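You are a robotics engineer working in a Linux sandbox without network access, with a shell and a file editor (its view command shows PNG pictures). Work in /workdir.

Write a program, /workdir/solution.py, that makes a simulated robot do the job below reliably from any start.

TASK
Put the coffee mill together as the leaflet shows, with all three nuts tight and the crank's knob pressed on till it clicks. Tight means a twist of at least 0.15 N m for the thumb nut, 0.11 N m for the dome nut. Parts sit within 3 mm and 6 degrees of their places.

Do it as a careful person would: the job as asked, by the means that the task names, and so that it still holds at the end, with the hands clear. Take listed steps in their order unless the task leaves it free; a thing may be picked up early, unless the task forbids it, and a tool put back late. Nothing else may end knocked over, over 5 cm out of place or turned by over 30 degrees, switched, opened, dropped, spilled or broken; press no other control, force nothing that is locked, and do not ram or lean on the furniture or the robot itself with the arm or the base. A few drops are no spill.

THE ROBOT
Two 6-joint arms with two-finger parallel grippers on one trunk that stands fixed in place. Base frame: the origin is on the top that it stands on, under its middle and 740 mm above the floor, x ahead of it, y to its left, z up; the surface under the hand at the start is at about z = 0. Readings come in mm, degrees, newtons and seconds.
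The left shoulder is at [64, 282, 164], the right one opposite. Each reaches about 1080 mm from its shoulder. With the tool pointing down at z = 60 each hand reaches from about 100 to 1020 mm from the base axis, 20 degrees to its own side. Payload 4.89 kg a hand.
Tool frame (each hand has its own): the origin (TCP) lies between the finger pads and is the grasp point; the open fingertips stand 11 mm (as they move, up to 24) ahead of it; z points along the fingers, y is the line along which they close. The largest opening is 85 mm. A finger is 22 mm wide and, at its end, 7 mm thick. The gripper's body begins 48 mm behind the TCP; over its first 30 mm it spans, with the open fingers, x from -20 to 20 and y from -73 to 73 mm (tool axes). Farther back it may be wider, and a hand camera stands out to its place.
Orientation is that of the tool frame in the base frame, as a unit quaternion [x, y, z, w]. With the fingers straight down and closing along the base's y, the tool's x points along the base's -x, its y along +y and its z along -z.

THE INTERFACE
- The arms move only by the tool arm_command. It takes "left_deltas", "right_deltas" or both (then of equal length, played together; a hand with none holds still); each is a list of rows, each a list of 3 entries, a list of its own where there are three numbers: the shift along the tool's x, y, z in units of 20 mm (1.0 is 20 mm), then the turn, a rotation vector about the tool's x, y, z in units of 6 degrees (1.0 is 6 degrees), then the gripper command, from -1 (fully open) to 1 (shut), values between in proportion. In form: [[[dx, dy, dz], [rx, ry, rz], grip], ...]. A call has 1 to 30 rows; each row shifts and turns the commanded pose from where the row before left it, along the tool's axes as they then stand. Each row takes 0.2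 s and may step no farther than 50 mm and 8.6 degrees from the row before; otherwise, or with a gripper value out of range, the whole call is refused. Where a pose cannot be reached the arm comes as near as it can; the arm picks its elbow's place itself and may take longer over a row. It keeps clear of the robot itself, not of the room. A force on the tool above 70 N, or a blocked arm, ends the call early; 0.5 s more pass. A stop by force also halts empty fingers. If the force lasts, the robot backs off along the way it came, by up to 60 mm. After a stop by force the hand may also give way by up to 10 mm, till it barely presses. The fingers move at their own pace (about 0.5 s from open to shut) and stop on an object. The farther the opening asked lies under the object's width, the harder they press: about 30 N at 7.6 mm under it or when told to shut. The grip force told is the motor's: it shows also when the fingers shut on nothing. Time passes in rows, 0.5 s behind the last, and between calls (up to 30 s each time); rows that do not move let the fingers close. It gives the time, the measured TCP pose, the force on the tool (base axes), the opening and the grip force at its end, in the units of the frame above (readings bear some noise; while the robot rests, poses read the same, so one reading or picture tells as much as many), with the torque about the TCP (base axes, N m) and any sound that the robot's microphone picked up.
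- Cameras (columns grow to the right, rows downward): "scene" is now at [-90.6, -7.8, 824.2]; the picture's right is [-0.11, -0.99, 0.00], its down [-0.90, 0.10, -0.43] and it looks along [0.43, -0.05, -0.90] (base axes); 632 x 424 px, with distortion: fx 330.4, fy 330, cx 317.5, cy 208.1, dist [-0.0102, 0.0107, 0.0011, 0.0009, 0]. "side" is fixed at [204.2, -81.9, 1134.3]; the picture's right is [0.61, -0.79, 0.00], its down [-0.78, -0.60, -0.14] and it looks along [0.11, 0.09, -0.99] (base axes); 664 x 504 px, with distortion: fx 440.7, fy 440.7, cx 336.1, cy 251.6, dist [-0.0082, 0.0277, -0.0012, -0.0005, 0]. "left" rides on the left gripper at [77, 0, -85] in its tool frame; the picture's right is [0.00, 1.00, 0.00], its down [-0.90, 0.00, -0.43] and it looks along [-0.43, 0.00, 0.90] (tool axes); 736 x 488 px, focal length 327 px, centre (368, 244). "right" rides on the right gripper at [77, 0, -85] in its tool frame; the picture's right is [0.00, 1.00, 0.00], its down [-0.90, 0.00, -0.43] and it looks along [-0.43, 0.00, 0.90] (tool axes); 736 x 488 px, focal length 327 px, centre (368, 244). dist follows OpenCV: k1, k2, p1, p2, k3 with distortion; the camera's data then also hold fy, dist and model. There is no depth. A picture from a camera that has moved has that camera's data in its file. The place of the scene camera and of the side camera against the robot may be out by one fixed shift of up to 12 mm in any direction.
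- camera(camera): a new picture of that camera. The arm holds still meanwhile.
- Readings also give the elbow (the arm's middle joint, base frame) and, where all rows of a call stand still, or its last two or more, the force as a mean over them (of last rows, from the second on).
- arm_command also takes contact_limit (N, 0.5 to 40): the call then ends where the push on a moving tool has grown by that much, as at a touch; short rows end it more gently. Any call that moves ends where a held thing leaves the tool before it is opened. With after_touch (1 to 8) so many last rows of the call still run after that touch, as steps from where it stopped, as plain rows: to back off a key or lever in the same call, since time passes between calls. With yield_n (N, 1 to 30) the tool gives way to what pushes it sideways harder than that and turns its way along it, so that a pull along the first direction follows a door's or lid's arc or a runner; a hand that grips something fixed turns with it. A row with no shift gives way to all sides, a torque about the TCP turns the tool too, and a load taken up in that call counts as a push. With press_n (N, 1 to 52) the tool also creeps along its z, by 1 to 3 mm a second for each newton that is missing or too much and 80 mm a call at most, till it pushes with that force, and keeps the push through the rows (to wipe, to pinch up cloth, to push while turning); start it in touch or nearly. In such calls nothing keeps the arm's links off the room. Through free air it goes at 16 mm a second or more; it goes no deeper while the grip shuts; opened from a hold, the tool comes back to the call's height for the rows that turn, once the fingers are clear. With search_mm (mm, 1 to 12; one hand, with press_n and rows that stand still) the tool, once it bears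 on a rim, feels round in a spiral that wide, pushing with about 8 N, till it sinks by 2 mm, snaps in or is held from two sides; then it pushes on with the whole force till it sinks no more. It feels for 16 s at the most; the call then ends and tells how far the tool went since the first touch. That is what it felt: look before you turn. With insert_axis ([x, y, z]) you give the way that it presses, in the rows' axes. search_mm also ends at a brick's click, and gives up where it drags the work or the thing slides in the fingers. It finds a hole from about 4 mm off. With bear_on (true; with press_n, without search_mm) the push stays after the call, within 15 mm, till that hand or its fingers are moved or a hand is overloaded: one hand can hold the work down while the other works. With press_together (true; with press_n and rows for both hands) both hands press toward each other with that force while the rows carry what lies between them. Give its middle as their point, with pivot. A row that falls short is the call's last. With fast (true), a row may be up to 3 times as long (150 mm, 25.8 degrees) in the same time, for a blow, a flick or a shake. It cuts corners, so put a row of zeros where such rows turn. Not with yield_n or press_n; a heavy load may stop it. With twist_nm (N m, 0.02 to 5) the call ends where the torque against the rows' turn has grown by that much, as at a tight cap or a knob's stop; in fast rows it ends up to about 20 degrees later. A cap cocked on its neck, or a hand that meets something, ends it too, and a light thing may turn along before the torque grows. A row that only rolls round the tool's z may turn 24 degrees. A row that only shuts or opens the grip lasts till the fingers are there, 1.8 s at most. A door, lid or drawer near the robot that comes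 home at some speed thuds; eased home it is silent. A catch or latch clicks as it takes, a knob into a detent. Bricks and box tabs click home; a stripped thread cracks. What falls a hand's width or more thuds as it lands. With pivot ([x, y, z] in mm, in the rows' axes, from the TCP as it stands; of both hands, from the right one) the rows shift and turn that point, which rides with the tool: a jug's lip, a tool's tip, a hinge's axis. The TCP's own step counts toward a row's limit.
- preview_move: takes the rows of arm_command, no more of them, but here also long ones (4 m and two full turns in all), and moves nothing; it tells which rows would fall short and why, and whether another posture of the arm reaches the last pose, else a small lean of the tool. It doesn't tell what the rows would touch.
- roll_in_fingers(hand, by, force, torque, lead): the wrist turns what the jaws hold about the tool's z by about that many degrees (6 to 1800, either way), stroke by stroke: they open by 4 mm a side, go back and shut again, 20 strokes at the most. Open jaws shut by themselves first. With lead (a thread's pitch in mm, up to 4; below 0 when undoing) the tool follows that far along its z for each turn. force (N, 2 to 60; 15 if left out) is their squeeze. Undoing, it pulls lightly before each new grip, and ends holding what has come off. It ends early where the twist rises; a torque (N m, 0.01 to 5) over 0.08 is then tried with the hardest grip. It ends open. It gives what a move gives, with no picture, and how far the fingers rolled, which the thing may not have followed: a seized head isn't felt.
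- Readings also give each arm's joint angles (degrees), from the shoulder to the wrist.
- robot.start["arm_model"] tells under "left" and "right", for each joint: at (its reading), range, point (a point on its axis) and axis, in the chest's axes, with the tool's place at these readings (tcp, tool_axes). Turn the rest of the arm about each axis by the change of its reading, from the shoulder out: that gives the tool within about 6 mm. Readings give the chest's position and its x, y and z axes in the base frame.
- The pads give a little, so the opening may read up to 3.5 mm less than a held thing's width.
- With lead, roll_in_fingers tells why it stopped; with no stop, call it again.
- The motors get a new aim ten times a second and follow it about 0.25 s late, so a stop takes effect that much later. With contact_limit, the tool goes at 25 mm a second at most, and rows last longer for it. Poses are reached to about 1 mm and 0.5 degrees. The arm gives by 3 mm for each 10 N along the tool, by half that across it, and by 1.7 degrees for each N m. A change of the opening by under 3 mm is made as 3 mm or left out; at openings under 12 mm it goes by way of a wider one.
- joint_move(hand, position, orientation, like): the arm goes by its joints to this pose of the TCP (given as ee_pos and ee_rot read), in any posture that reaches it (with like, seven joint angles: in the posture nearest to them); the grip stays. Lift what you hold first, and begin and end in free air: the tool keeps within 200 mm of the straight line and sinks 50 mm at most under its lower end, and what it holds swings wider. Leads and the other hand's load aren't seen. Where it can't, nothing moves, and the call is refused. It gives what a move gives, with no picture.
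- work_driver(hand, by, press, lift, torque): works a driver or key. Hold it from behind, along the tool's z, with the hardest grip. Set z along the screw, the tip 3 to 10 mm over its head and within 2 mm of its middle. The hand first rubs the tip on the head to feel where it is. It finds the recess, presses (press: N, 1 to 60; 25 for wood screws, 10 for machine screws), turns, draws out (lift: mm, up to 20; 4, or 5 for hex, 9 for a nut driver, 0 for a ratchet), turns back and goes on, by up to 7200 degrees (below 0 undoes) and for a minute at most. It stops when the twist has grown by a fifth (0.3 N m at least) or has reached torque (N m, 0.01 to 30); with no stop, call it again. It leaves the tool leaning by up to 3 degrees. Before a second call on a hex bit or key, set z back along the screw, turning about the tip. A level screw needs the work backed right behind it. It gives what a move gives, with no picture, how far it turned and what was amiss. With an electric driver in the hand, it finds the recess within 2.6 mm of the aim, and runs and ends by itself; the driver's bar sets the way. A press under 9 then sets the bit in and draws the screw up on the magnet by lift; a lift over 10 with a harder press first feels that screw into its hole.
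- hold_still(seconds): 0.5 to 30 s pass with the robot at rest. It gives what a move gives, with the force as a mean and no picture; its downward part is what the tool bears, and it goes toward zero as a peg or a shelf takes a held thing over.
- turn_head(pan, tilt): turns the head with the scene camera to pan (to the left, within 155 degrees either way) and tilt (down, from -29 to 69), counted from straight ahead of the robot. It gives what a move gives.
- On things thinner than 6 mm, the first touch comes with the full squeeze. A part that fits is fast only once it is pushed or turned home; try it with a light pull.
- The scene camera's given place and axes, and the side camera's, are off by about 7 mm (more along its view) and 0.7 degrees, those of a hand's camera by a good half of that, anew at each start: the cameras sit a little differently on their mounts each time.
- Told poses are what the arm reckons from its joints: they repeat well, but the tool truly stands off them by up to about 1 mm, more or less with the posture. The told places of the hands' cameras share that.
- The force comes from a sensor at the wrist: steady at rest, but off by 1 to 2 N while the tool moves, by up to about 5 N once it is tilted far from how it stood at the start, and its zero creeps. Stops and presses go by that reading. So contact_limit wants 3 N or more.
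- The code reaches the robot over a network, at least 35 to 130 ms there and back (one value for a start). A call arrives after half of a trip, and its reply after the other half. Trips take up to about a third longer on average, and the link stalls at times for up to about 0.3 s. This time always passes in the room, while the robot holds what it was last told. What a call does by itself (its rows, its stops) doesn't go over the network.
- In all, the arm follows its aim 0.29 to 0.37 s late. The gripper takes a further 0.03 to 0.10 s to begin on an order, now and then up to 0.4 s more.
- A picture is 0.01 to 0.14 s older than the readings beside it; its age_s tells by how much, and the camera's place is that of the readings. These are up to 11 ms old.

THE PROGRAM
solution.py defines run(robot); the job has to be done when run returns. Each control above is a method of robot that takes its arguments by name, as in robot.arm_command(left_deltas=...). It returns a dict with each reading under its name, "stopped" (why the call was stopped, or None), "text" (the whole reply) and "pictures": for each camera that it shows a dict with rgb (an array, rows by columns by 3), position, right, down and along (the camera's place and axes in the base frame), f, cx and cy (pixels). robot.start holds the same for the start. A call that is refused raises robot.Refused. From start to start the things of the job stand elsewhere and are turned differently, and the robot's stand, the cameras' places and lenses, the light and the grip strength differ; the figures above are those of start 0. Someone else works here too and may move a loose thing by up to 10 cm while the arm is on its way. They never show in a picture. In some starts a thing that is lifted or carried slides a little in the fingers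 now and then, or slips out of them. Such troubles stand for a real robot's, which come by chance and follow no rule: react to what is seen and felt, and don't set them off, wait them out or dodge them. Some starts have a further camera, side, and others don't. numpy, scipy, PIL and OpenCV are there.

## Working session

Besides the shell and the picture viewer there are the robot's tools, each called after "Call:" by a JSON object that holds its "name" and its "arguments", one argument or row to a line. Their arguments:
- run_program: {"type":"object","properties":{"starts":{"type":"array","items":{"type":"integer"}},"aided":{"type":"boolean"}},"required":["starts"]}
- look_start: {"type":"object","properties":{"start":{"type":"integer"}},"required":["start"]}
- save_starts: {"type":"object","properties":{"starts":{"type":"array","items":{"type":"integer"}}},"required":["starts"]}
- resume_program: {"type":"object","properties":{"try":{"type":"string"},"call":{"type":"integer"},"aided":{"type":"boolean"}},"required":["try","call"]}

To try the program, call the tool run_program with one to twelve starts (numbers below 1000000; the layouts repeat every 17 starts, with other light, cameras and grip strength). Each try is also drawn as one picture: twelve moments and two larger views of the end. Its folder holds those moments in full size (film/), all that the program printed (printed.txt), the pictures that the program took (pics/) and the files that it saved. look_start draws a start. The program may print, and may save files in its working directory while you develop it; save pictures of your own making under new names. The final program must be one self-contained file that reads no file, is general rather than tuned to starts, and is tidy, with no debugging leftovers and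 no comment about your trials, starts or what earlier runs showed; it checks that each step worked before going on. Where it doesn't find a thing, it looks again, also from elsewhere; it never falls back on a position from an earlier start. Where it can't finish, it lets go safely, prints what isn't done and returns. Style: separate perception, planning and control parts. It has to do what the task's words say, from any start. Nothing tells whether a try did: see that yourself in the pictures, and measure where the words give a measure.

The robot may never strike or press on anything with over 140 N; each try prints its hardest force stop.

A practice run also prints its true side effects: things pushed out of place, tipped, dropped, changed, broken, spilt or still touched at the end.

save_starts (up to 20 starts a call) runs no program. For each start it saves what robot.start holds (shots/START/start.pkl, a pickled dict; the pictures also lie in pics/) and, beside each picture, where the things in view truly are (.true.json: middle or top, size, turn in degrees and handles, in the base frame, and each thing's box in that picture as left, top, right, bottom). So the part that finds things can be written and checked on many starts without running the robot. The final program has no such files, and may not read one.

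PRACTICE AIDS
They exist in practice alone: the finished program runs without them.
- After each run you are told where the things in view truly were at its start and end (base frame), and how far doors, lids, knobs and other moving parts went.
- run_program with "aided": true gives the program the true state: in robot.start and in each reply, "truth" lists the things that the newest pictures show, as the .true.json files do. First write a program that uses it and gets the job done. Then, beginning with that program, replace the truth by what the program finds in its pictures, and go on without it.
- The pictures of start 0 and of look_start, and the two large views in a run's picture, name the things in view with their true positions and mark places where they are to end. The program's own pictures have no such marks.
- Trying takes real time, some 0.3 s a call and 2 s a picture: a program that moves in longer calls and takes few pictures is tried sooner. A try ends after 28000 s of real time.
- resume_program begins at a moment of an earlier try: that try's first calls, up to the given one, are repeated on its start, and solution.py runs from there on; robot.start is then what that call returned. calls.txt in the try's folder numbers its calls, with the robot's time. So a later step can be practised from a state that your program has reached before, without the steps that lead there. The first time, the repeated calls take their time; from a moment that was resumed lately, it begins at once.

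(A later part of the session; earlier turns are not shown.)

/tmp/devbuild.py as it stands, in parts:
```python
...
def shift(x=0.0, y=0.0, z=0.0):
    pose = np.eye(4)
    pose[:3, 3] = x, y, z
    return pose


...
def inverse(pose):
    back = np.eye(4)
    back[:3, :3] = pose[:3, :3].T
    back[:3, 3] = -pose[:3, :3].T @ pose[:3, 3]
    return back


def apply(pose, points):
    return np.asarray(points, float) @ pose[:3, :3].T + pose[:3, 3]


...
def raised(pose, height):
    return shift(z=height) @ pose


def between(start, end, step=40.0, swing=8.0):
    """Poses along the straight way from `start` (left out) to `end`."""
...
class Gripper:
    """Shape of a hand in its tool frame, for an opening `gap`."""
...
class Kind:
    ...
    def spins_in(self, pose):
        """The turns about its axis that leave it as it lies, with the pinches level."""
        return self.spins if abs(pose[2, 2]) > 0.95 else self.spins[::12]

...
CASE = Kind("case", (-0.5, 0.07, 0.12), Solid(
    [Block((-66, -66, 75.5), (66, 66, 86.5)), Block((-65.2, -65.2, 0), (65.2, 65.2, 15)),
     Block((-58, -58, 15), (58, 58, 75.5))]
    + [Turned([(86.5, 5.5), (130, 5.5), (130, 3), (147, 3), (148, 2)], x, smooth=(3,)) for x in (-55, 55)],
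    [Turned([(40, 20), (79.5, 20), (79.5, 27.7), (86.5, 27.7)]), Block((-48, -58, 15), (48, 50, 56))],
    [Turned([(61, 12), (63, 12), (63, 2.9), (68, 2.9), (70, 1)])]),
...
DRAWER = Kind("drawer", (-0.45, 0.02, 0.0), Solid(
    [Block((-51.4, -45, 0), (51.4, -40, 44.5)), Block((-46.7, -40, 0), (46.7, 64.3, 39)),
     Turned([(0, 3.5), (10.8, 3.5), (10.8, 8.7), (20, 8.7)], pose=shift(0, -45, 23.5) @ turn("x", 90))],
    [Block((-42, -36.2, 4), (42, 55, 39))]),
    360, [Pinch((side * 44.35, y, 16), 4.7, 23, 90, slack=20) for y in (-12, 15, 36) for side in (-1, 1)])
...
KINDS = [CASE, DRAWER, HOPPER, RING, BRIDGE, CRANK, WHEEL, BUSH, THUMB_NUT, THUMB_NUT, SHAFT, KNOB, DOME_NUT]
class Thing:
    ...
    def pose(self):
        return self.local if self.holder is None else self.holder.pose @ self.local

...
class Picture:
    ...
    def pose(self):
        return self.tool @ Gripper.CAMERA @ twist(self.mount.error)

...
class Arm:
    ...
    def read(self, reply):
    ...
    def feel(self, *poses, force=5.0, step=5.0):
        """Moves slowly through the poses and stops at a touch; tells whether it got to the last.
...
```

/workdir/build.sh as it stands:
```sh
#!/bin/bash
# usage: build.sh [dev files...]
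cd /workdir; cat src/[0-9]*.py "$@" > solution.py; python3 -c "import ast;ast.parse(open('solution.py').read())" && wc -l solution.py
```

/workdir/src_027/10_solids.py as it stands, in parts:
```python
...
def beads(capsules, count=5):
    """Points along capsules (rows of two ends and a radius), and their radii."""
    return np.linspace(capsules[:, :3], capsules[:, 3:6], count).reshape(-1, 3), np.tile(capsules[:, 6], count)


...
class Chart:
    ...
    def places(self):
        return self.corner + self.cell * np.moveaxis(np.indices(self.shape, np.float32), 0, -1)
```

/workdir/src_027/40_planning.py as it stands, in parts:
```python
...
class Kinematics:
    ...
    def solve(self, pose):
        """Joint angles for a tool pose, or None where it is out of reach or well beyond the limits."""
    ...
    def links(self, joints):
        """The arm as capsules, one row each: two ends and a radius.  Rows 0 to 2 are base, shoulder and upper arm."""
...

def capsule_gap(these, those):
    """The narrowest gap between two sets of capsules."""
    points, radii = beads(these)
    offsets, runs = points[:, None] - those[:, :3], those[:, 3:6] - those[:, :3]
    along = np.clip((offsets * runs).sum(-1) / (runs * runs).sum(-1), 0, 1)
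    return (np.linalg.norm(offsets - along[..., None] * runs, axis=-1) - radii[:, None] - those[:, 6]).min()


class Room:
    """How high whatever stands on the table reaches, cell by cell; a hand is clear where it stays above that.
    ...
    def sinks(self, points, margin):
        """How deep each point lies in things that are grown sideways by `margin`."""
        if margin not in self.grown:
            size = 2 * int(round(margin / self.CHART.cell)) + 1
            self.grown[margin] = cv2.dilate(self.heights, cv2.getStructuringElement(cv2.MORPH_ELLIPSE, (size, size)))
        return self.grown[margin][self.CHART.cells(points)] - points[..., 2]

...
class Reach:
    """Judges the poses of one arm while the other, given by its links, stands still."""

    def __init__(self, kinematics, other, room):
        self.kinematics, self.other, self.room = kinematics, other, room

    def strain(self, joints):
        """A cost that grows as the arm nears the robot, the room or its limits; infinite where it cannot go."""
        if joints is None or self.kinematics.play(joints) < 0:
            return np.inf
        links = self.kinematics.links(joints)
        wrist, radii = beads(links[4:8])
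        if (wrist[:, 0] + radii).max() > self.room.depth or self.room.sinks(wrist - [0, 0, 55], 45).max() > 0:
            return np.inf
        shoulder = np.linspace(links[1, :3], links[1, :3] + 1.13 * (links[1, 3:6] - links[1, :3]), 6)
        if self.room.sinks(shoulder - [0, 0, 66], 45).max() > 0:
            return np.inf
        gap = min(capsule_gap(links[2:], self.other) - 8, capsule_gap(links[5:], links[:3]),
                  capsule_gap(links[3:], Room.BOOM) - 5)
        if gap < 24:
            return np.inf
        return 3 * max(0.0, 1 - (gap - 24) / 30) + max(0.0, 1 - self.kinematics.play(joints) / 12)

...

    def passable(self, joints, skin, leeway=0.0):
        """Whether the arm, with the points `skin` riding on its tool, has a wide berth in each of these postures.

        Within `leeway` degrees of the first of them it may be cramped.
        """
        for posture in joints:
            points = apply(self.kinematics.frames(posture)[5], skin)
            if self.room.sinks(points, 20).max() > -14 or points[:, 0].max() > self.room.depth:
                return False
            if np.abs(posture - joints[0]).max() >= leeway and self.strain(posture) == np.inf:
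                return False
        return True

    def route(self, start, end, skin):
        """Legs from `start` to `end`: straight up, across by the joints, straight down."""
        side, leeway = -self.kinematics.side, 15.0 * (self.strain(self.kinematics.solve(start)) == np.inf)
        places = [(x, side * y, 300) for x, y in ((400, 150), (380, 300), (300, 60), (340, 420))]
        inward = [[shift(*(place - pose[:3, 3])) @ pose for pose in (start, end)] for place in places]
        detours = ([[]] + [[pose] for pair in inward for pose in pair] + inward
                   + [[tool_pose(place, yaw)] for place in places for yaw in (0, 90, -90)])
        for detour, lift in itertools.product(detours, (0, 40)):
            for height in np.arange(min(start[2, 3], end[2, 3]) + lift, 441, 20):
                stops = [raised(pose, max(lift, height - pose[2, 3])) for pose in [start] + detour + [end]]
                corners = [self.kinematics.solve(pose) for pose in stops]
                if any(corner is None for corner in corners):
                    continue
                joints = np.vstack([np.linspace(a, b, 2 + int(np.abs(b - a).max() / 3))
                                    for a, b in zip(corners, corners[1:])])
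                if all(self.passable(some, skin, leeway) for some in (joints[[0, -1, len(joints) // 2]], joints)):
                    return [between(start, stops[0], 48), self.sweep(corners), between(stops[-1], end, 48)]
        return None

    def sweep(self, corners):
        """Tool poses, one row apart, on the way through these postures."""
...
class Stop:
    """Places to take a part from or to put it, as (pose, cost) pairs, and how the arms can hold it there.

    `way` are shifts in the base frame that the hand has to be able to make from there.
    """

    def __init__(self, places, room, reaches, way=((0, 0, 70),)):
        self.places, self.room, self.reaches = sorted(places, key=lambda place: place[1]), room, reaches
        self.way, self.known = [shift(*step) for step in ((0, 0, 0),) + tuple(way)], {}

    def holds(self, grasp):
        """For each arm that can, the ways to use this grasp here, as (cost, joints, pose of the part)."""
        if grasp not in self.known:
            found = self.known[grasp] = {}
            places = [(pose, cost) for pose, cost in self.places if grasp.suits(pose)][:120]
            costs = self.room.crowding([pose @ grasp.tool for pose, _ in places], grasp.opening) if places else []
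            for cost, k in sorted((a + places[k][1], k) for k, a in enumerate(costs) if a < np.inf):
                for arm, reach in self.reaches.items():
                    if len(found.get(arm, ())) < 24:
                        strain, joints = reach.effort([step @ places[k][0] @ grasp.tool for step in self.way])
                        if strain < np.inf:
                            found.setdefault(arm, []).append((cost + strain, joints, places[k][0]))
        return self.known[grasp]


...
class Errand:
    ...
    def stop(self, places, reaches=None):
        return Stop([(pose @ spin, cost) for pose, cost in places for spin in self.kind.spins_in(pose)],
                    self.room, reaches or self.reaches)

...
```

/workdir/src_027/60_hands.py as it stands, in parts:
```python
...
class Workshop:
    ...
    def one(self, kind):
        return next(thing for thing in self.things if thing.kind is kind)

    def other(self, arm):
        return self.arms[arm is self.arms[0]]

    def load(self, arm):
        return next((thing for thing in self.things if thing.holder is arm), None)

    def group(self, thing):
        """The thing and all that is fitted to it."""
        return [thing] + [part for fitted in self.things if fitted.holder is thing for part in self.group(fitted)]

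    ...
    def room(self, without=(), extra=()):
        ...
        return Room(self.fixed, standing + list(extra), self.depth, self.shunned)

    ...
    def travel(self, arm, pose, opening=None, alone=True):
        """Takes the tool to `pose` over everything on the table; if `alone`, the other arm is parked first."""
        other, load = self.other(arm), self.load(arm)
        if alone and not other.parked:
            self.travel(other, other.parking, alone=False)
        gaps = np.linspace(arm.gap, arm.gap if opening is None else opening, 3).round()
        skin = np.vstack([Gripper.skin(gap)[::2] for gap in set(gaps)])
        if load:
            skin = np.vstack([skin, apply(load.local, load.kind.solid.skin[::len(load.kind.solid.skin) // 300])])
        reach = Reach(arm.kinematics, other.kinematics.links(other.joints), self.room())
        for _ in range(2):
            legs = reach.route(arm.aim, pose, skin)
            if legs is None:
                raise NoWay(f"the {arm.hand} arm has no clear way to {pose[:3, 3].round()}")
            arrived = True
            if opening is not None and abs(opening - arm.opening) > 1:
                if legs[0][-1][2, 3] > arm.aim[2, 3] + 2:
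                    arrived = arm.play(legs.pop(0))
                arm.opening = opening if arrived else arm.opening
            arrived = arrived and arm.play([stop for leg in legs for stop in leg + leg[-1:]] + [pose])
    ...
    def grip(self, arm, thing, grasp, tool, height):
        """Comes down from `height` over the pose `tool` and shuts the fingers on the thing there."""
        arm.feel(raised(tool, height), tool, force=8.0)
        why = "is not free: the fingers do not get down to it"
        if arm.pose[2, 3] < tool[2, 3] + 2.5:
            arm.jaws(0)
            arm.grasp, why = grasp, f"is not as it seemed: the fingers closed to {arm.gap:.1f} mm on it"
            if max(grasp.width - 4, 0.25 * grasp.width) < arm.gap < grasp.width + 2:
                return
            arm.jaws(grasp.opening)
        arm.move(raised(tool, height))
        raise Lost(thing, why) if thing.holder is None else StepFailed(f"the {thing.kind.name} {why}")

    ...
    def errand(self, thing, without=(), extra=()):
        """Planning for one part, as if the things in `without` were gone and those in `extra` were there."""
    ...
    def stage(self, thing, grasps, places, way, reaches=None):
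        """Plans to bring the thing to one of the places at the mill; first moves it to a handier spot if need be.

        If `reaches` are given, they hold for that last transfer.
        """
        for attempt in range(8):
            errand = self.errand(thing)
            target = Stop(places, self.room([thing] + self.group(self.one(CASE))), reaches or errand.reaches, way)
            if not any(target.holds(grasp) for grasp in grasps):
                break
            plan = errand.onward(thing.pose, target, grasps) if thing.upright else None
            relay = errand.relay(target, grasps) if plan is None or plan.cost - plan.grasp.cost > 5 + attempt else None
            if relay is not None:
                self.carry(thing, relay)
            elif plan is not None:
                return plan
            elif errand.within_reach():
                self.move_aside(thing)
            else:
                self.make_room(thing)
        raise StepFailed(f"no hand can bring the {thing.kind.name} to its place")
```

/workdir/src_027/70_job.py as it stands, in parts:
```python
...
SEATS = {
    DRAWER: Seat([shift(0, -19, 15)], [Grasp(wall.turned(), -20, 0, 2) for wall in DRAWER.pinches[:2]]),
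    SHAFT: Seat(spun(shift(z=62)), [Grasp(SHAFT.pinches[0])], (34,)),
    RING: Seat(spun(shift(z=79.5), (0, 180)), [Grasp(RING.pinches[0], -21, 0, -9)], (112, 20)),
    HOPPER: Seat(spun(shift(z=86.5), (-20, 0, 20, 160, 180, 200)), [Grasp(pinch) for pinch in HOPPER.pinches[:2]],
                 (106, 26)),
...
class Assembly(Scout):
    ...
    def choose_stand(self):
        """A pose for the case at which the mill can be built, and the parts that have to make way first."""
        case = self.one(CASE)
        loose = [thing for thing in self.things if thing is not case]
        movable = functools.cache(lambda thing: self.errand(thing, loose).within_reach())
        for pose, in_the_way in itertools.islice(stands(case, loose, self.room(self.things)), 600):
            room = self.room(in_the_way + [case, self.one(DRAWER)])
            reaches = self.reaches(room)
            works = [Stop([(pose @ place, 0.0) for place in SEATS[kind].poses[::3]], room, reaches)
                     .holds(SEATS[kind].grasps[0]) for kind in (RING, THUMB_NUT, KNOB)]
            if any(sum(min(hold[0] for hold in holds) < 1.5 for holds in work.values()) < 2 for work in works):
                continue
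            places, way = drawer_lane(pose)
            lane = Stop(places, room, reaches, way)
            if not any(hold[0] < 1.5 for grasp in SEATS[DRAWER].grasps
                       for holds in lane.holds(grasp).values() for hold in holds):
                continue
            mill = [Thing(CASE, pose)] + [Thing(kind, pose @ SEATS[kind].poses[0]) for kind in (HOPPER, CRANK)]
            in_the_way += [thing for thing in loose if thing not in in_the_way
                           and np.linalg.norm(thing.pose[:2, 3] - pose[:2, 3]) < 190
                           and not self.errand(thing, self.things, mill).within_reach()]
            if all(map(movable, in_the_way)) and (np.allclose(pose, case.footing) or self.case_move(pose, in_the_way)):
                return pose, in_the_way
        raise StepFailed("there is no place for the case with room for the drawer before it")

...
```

```bash
cd /workdir; python3 - <<'E'
def sub(f,a,b):
    s=open(f).read(); assert s.count(a)==1,(f,a,s.count(a)); open(f,'w').write(s.replace(a,b))
P='src/40_planning.py'
sub(P,'''def capsule_gap(these, those):
    """The narrowest gap between two sets of capsules."""
    points, radii = beads(these)
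    offsets, runs = points[:, None] - those[:, :3], those[:, 3:6] - those[:, :3]
    along = np.clip((offsets * runs).sum(-1) / (runs * runs).sum(-1), 0, 1)
    return (np.linalg.norm(offsets - along[..., None] * runs, axis=-1) - radii[:, None] - those[:, 6]).min()
''','''def point_gaps(points, capsules):
    """How far each point is from the nearest of these capsules."""
    offsets, runs = points[:, None] - capsules[:, :3], capsules[:, 3:6] - capsules[:, :3]
    along = np.clip((offsets * runs).sum(-1) / (runs * runs).sum(-1), 0, 1)
    return (np.linalg.norm(offsets - along[..., None] * runs, axis=-1) - capsules[:, 6]).min(axis=1)


def capsule_gap(these, those):
    """The narrowest gap between two sets of capsules."""
    points, radii = beads(these)
    return (point_gaps(points, those) - radii).min()
''')
sub(P,'''        if (wrist[:, 0] + radii).max() > self.room.depth or self.room.sinks(wrist - [0, 0, 55], 45).max() > 0:
            return np.inf
''','''        if (wrist[:, 0] + radii).max() > self.room.depth:
            return np.inf
        if any(self.room.sinks(wrist - [0, 0, drop], wide).max() > 0 for drop, wide in ((74, 45), (50, 66))):
            return np.inf
''')
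sub(P,'''    def passable(self, joints, skin, leeway=0.0):
''','''    def berth(self, tools, load):
        """How far the points `load`, carried through these poses, stay from the mast and the arms' thick parts."""
        gaps = [np.inf]
        for tool in tools if len(load) else ():
            joints = self.kinematics.solve(tool)
            if joints is not None:
                limbs = np.vstack([self.kinematics.links(joints)[:3], self.other[:5], Room.MAST[2:]])
                gaps.append(point_gaps(apply(tool, load), limbs).min())
        return min(gaps)

    def passable(self, joints, skin, leeway=0.0):
''')
sub(P,'''    def route(self, start, end, skin):
        """Legs from `start` to `end`: straight up, across by the joints, straight down."""
        side,''','''    def route(self, start, end, skin, load):
        """The first of the routes on which the load keeps well off the robot, else the one where it comes nearest to that."""
        found = []
        for legs in itertools.islice(self.routes(start, end, np.vstack([skin, load])), 60):
            found.append((self.berth([pose for leg in legs for pose in leg], load), legs))
            if found[-1][0] > self.BERTH:
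                break
        return max(found, key=lambda option: option[0] // 4)[1] if found else None

    def routes(self, start, end, skin):
        """Ways from `start` to `end`, the plainest first, each as legs: straight up, across by the joints, straight down."""
        side,''')
sub(P,'''                    return [between(start, stops[0], 48), self.sweep(corners), between(stops[-1], end, 48)]
        return None
''','''                    yield [between(start, stops[0], 48), self.sweep(corners), between(stops[-1], end, 48)]
                    break
''')
sub(P,'''    """Judges the poses of one arm while the other, given by its links, stands still."""
''','''    """Judges the poses of one arm while the other, given by its links, stands still."""
    BERTH = 40.0
''')
sub(P,'''    `way` are shifts in the base frame that the hand has to be able to make from there.
    """

    def __init__(self, places, room, reaches, way=((0, 0, 70),)):
        self.places, self.room, self.reaches = sorted(places, key=lambda place: place[1]), room, reaches
        self.way, self.known = [shift(*step) for step in ((0, 0, 0),) + tuple(way)], {}
''','''    `way` are shifts in the base frame that the hand has to be able to make from there.
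    """

    def __init__(self, kind, places, room, reaches, way=((0, 0, 70),)):
        self.places, self.room, self.reaches = sorted(places, key=lambda place: place[1]), room, reaches
        self.way, self.known = [shift(*step) for step in ((0, 0, 0),) + tuple(way)], {}
        self.bulk = kind.solid.skin[::len(kind.solid.skin) // 150] if kind.solid.radius > 40 else np.zeros((0, 3))

    def squeeze(self, reach, pose, grasp):
        """A cost that grows as the part, lifted from this pose, passes close by a shoulder."""
        tools = [raised(pose @ grasp.tool, height) for height in (70, 140) if pose[2, 3] < 50]
        return max(0.0, Reach.BERTH - reach.berth(tools, apply(inverse(grasp.tool), self.bulk))) / 5
''')
sub(P,'''                        if strain < np.inf:
                            found.setdefault(arm, []).append((cost + strain, joints, places[k][0]))
''','''                        if strain < np.inf:
                            strain += self.squeeze(reach, places[k][0], grasp)
                            found.setdefault(arm, []).append((cost + strain, joints, places[k][0]))
''')
sub(P,'''        return Stop([(pose @ spin, cost) for pose, cost in places for spin in self.kind.spins_in(pose)],
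''','''        return Stop(self.kind, [(pose @ spin, cost) for pose, cost in places for spin in self.kind.spins_in(pose)],
''')
H='src/60_hands.py'
sub(H,'''        skin = np.vstack([Gripper.skin(gap)[::2] for gap in set(gaps)])
        if load:
            skin = np.vstack([skin, apply(load.local, load.kind.solid.skin[::len(load.kind.solid.skin) // 300])])
''','''        skin, bulk = np.vstack([Gripper.skin(gap)[::2] for gap in set(gaps)]), np.zeros((0, 3))
        if load:
            bulk = apply(load.local, load.kind.solid.skin[::len(load.kind.solid.skin) // 300])
''')
sub(H,'reach.route(arm.aim, pose, skin)','reach.route(arm.aim, pose, skin, bulk)')
sub(H,'''            target = Stop(places, self.room([thing] + self.group(self.one(CASE))), reaches or errand.reaches, way)
''','''            room = self.room([thing] + self.group(self.one(CASE)))
            target = Stop(thing.kind, places, room, reaches or errand.reaches, way)
''')
sub(H,'''        arm.feel(raised(tool, height), tool, force=8.0)
        why =''','''        if not arm.feel(raised(tool, height), tool, force=8.0) and not arm.stopped:
            self.shunned += [tool, tool]  # It is the arm that is hindered, not the hand: no use to try that again.
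        why =''')
J='src/70_job.py'
sub(J,'Stop([(pose @ place, 0.0) for place in SEATS[kind].poses[::3]], room, reaches)','Stop(kind, [(pose @ place, 0.0) for place in SEATS[kind].poses[::3]], room, reaches)')
sub(J,'Stop(places, room, reaches, way)','Stop(DRAWER, places, room, reaches, way)')
E
grep -n "Stop(" src/*.py; grep -n "radius" src/10_solids.py; grep -n "Stop(\|\.route(" dev/*.py | head; python3 - <<'E'
import os; os.chdir('/workdir'); exec(open('dev/common.py').read())
for k in KINDS: print(k.name,round(k.solid.radius),len(k.solid.skin))
import time
r=Room(np.zeros(Room.CHART.shape,np.float32),[],600)
for m in (45,66): t=time.time(); r.sinks(np.zeros((1,3)),m); print(m,time.time()-t)
E
```

```text
src/40_planning.py:301:        return Stop(self.kind, [(pose @ spin, cost) for pose, cost in places for spin in self.kind.spins_in(pose)],
src/60_hands.py:305:            target = Stop(thing.kind, places, room, reaches or errand.reaches, way)
src/70_job.py:91:            works = [Stop(kind, [(pose @ place, 0.0) for place in SEATS[kind].poses[::3]], room, reaches)
src/70_job.py:96:            lane = Stop(DRAWER, places, room, reaches, way)
46:    """A body of revolution about its own z axis, from (height, radius) pairs, bottom first."""
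110:        self.middle, self.radius = (self.low + self.high) / 2, np.linalg.norm(self.high - self.low) / 2
130:        cell = max(0.4, self.radius / 130)
165:    """Points along capsules (rows of two ends and a radius), and their radii."""
dev/brush.py:19:    legs=reach.route(start,end,skin)
case 119 108448
drawer 86 47365
hopper 69 19968
ring burr 40 7625
bridge 68 7321
crank 56 4919
setting wheel 29 3132
bush 18 1388
thumb nut 18 1696
thumb nut 18 1696
burr shaft 63 5868
knob 31 4618
dome nut 20 2102
45 0.07850146293640137
66 0.1712779998779297
```

```bash
cd /workdir; python3 - <<'E'
def sub(f,a,b):
    s=open(f).read(); assert s.count(a)==1,(f,a,s.count(a)); open(f,'w').write(s.replace(a,b))
P='src/40_planning.py'
sub(P,'''        """The first of the routes on which the load keeps well off the robot, else the one where it comes nearest to that."""
        found = []
        for legs in itertools.islice(self.routes(start, end, np.vstack([skin, load])), 60):
            found.append((self.berth([pose for leg in legs for pose in leg], load), legs))
            if found[-1][0] > self.BERTH:
                break
        return max(found, key=lambda option: option[0] // 4)[1] if found else None
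''','''        """The first way that gives the load a wide berth, else the one with the widest; None if there is none."""
        widest, best = -np.inf, None
        for legs in self.routes(start, end, np.vstack([skin, load])):
            berth = self.berth([pose for leg in legs for pose in leg], load)
            if berth > self.BERTH:
                return legs
            if berth > widest + 3:
                widest, best = berth, legs
        return best
''')
sub(P,'''        """Ways from `start` to `end`, the plainest first, each as legs: straight up, across by the joints, straight down."""
''','''        """Ways from `start` to `end`, plainest first, as legs: straight up, across by the joints, straight down."""
''')
E
cat src/[0-9]*.py dev/hooks.py dev/exp7.py > /tmp/devbuild.py; awk 'length>120' src/*.py
(P=0 timeout 570 python3 dev/audit.py 0 17 2 > /tmp/a0.txt 2>&1 &  P=0 timeout 570 python3 dev/audit.py 1 17 2 > /tmp/a1.txt 2>&1; wait); cat /tmp/a0.txt /tmp/a1.txt | sort -n; for s in $(seq 0 16); do grep AUDIT /tmp/mc/$s/log.txt | sed "s/^/$s /"; done
```

```text
0 0 ok retries 0 85 {'wrist': 16, 'upper': 45, 'hand-housing': 40, 'load-own': 43, 'load-other': 70, 'load-mast': 44}
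1 1 ok retries 0 85 {'wrist': 31, 'upper': 140, 'hand-housing': 62, 'load-own': 102, 'load-other': 83, 'load-mast': 53}
2 2 ok retries 0 73 {'wrist': 35, 'upper': 143, 'hand-housing': 70, 'load-own': 82, 'load-other': 113, 'load-mast': 71}
3 3 ok retries 0 75 {'wrist': 56, 'upper': 174, 'hand-housing': 46, 'load-own': 87, 'load-other': 107, 'load-mast': 6}
4 4 ok retries 0 87 {'wrist': 29, 'upper': 15, 'hand-housing': 55, 'load-own': 89, 'load-other': 75, 'load-mast': 106}
5 5 ok retries 0 81 {'wrist': 28, 'upper': 113, 'hand-housing': 55, 'load-own': 70, 'load-other': 140, 'load-mast': 88}
6 6 ok retries 0 81 {'wrist': 30, 'upper': 120, 'hand-housing': 40, 'load-own': 76, 'load-other': 144, 'load-mast': 55}
7 7 ok retries 0 97 {'wrist': 12, 'upper': 82, 'hand-housing': 44, 'load-own': 49, 'load-other': 119, 'load-mast': 17}
8 8 ok retries 0 88 {'wrist': 23, 'upper': 103, 'hand-housing': 45, 'load-own': 44, 'load-other': 84, 'load-mast': 74}
9 9 ok retries 0 67 {'wrist': 20, 'upper': 169, 'hand-housing': 40, 'load-own': 71, 'load-other': 117, 'load-mast': 109}
10 10 ok retries 0 77 {'wrist': 75, 'upper': 71, 'hand-housing': 70, 'load-own': 68, 'load-other': 64, 'load-mast': 26}
11 11 ok retries 0 79 {'wrist': 50, 'upper': 178, 'hand-housing': 41, 'load-own': 94, 'load-other': 69, 'load-mast': 51}
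12 12 ok retries 0 74 {'wrist': 22, 'upper': 176, 'hand-housing': 62, 'load-own': 133, 'load-other': 80, 'load-mast': 104}
13 13 ok retries 0 77 {'wrist': 30, 'upper': 115, 'hand-housing': 40, 'load-own': 76, 'load-other': 118, 'load-mast': 89}
3 [69 157s] AUDIT load-mast right 6 link 1 [ 87. -37. 190.] burr shaft
```

```bash
cd /workdir; md5sum solution.py v/final_c.py; ps aux | grep -c "audit.py"; cat /tmp/a0.txt /tmp/a1.txt | sort -n | tail -5; diff -r src_027 src | head -150
```

```text
b0e7dceae5dda49bae905d38f09160fa  solution.py
b0e7dceae5dda49bae905d38f09160fa  v/final_c.py
1
9 9 ok retries 0 67 {'wrist': 20, 'upper': 169, 'hand-housing': 40, 'load-own': 71, 'load-other': 117, 'load-mast': 109}
10 10 ok retries 0 77 {'wrist': 75, 'upper': 71, 'hand-housing': 70, 'load-own': 68, 'load-other': 64, 'load-mast': 26}
11 11 ok retries 0 79 {'wrist': 50, 'upper': 178, 'hand-housing': 41, 'load-own': 94, 'load-other': 69, 'load-mast': 51}
12 12 ok retries 0 74 {'wrist': 22, 'upper': 176, 'hand-housing': 62, 'load-own': 133, 'load-other': 80, 'load-mast': 104}
13 13 ok retries 0 77 {'wrist': 30, 'upper': 115, 'hand-housing': 40, 'load-own': 76, 'load-other': 118, 'load-mast': 89}
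diff -r src_027/40_planning.py src/40_planning.py
67a68,74
> def point_gaps(points, capsules):
>     """How far each point is from the nearest of these capsules."""
>     offsets, runs = points[:, None] - capsules[:, :3], capsules[:, 3:6] - capsules[:, :3]
>     along = np.clip((offsets * runs).sum(-1) / (runs * runs).sum(-1), 0, 1)
>     return (np.linalg.norm(offsets - along[..., None] * runs, axis=-1) - capsules[:, 6]).min(axis=1)
> 
> 
71,73c78
<     offsets, runs = points[:, None] - those[:, :3], those[:, 3:6] - those[:, :3]
<     along = np.clip((offsets * runs).sum(-1) / (runs * runs).sum(-1), 0, 1)
<     return (np.linalg.norm(offsets - along[..., None] * runs, axis=-1) - radii[:, None] - those[:, 6]).min()
---
>     return (point_gaps(points, those) - radii).min()
119a125
>     BERTH = 40.0
130c136,138
<         if (wrist[:, 0] + radii).max() > self.room.depth or self.room.sinks(wrist - [0, 0, 55], 45).max() > 0:
---
>         if (wrist[:, 0] + radii).max() > self.room.depth:
>             return np.inf
>         if any(self.room.sinks(wrist - [0, 0, drop], wide).max() > 0 for drop, wide in ((74, 45), (50, 66))):
160a169,178
>     def berth(self, tools, load):
>         """How far the points `load`, carried through these poses, stay from the mast and the arms' thick parts."""
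>         gaps = [np.inf]
>         for tool in tools if len(load) else ():
>             joints = self.kinematics.solve(tool)
>             if joints is not None:
>                 limbs = np.vstack([self.kinematics.links(joints)[:3], self.other[:5], Room.MAST[2:]])
>                 gaps.append(point_gaps(apply(tool, load), limbs).min())
>         return min(gaps)
> 
174,175c192,204
<     def route(self, start, end, skin):
<         """Legs from `start` to `end`: straight up, across by the joints, straight down."""
---
>     def route(self, start, end, skin, load):
>         """The first way that gives the load a wide berth, else the one with the widest; None if there is none."""
>         widest, best = -np.inf, None
>         for legs in self.routes(start, end, np.vstack([skin, load])):
>             berth = self.berth([pose for leg in legs for pose in leg], load)
>             if berth > self.BERTH:
>                 return legs
>             if berth > widest + 3:
>                 widest, best = berth, legs
>         return best
> 
>     def routes(self, start, end, skin):
>         """Ways from `start` to `end`, plainest first, as legs: straight up, across by the joints, straight down."""
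190,191c219,220
<                     return [between(start, stops[0], 48), self.sweep(corners), between(stops[-1], end, 48)]
<         return None
---
>                     yield [between(start, stops[0], 48), self.sweep(corners), between(stops[-1], end, 48)]
>                     break
211c240
<     def __init__(self, places, room, reaches, way=((0, 0, 70),)):
---
>     def __init__(self, kind, places, room, reaches, way=((0, 0, 70),)):
213a243,248
>         self.bulk = kind.solid.skin[::len(kind.solid.skin) // 150] if kind.solid.radius > 40 else np.zeros((0, 3))
> 
>     def squeeze(self, reach, pose, grasp):
>         """A cost that grows as the part, lifted from this pose, passes close by a shoulder."""
>         tools = [raised(pose @ grasp.tool, height) for height in (70, 140) if pose[2, 3] < 50]
>         return max(0.0, Reach.BERTH - reach.berth(tools, apply(inverse(grasp.tool), self.bulk))) / 5
225a261
>                             strain += self.squeeze(reach, places[k][0], grasp)
267c303
<         return Stop([(pose @ spin, cost) for pose, cost in places for spin in self.kind.spins_in(pose)],
---
>         return Stop(self.kind, [(pose @ spin, cost) for pose, cost in places for spin in self.kind.spins_in(pose)],
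diff -r src_027/60_hands.py src/60_hands.py
56c56
<         skin = np.vstack([Gripper.skin(gap)[::2] for gap in set(gaps)])
---
>         skin, bulk = np.vstack([Gripper.skin(gap)[::2] for gap in set(gaps)]), np.zeros((0, 3))
58c58
<             skin = np.vstack([skin, apply(load.local, load.kind.solid.skin[::len(load.kind.solid.skin) // 300])])
---
>             bulk = apply(load.local, load.kind.solid.skin[::len(load.kind.solid.skin) // 300])
61c61
<             legs = reach.route(arm.aim, pose, skin)
---
>             legs = reach.route(arm.aim, pose, skin, bulk)
191c191,192
<         arm.feel(raised(tool, height), tool, force=8.0)
---
>         if not arm.feel(raised(tool, height), tool, force=8.0) and not arm.stopped:
>             self.shunned += [tool, tool]  # It is the arm that is hindered, not the hand: no use to try that again.
303c304,305
<             target = Stop(places, self.room([thing] + self.group(self.one(CASE))), reaches or errand.reaches, way)
---
>             room = self.room([thing] + self.group(self.one(CASE)))
>             target = Stop(thing.kind, places, room, reaches or errand.reaches, way)
diff -r src_027/70_job.py src/70_job.py
91c91
<             works = [Stop([(pose @ place, 0.0) for place in SEATS[kind].poses[::3]], room, reaches)
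---
>             works = [Stop(kind, [(pose @ place, 0.0) for place in SEATS[kind].poses[::3]], room, reaches)
96c96
<             lane = Stop(places, room, reaches, way)
---
>             lane = Stop(DRAWER, places, room, reaches, way)
```

```bash
cd /workdir
(P=0 timeout 500 python3 dev/audit.py only 14 16 > /tmp/a0.txt 2>&1 &  P=0 timeout 500 python3 dev/audit.py only 15 > /tmp/a1.txt 2>&1; wait); cat /tmp/a0.txt /tmp/a1.txt | sort -n
./build.sh dev/hooks.py dev/exp7.py
nohup sh -c 'P=1 nice python3 dev/audit.py 1000 1034 > /tmp/m0.txt 2>&1' > /dev/null 2>&1 &
```

```text
14 14 ok retries 0 81 {'wrist': 35, 'upper': 135, 'hand-housing': 42, 'load-own': 104, 'load-other': 71, 'load-mast': 30}
15 15 ok retries 0 101 {'wrist': 16, 'upper': 92, 'hand-housing': 55, 'load-own': 62, 'load-other': 83, 'load-mast': 18}
16 16 ok retries 0 63 {'wrist': 39, 'upper': 161, 'hand-housing': 48, 'load-own': 34, 'load-other': 79, 'load-mast': 68}
2657 solution.py
```

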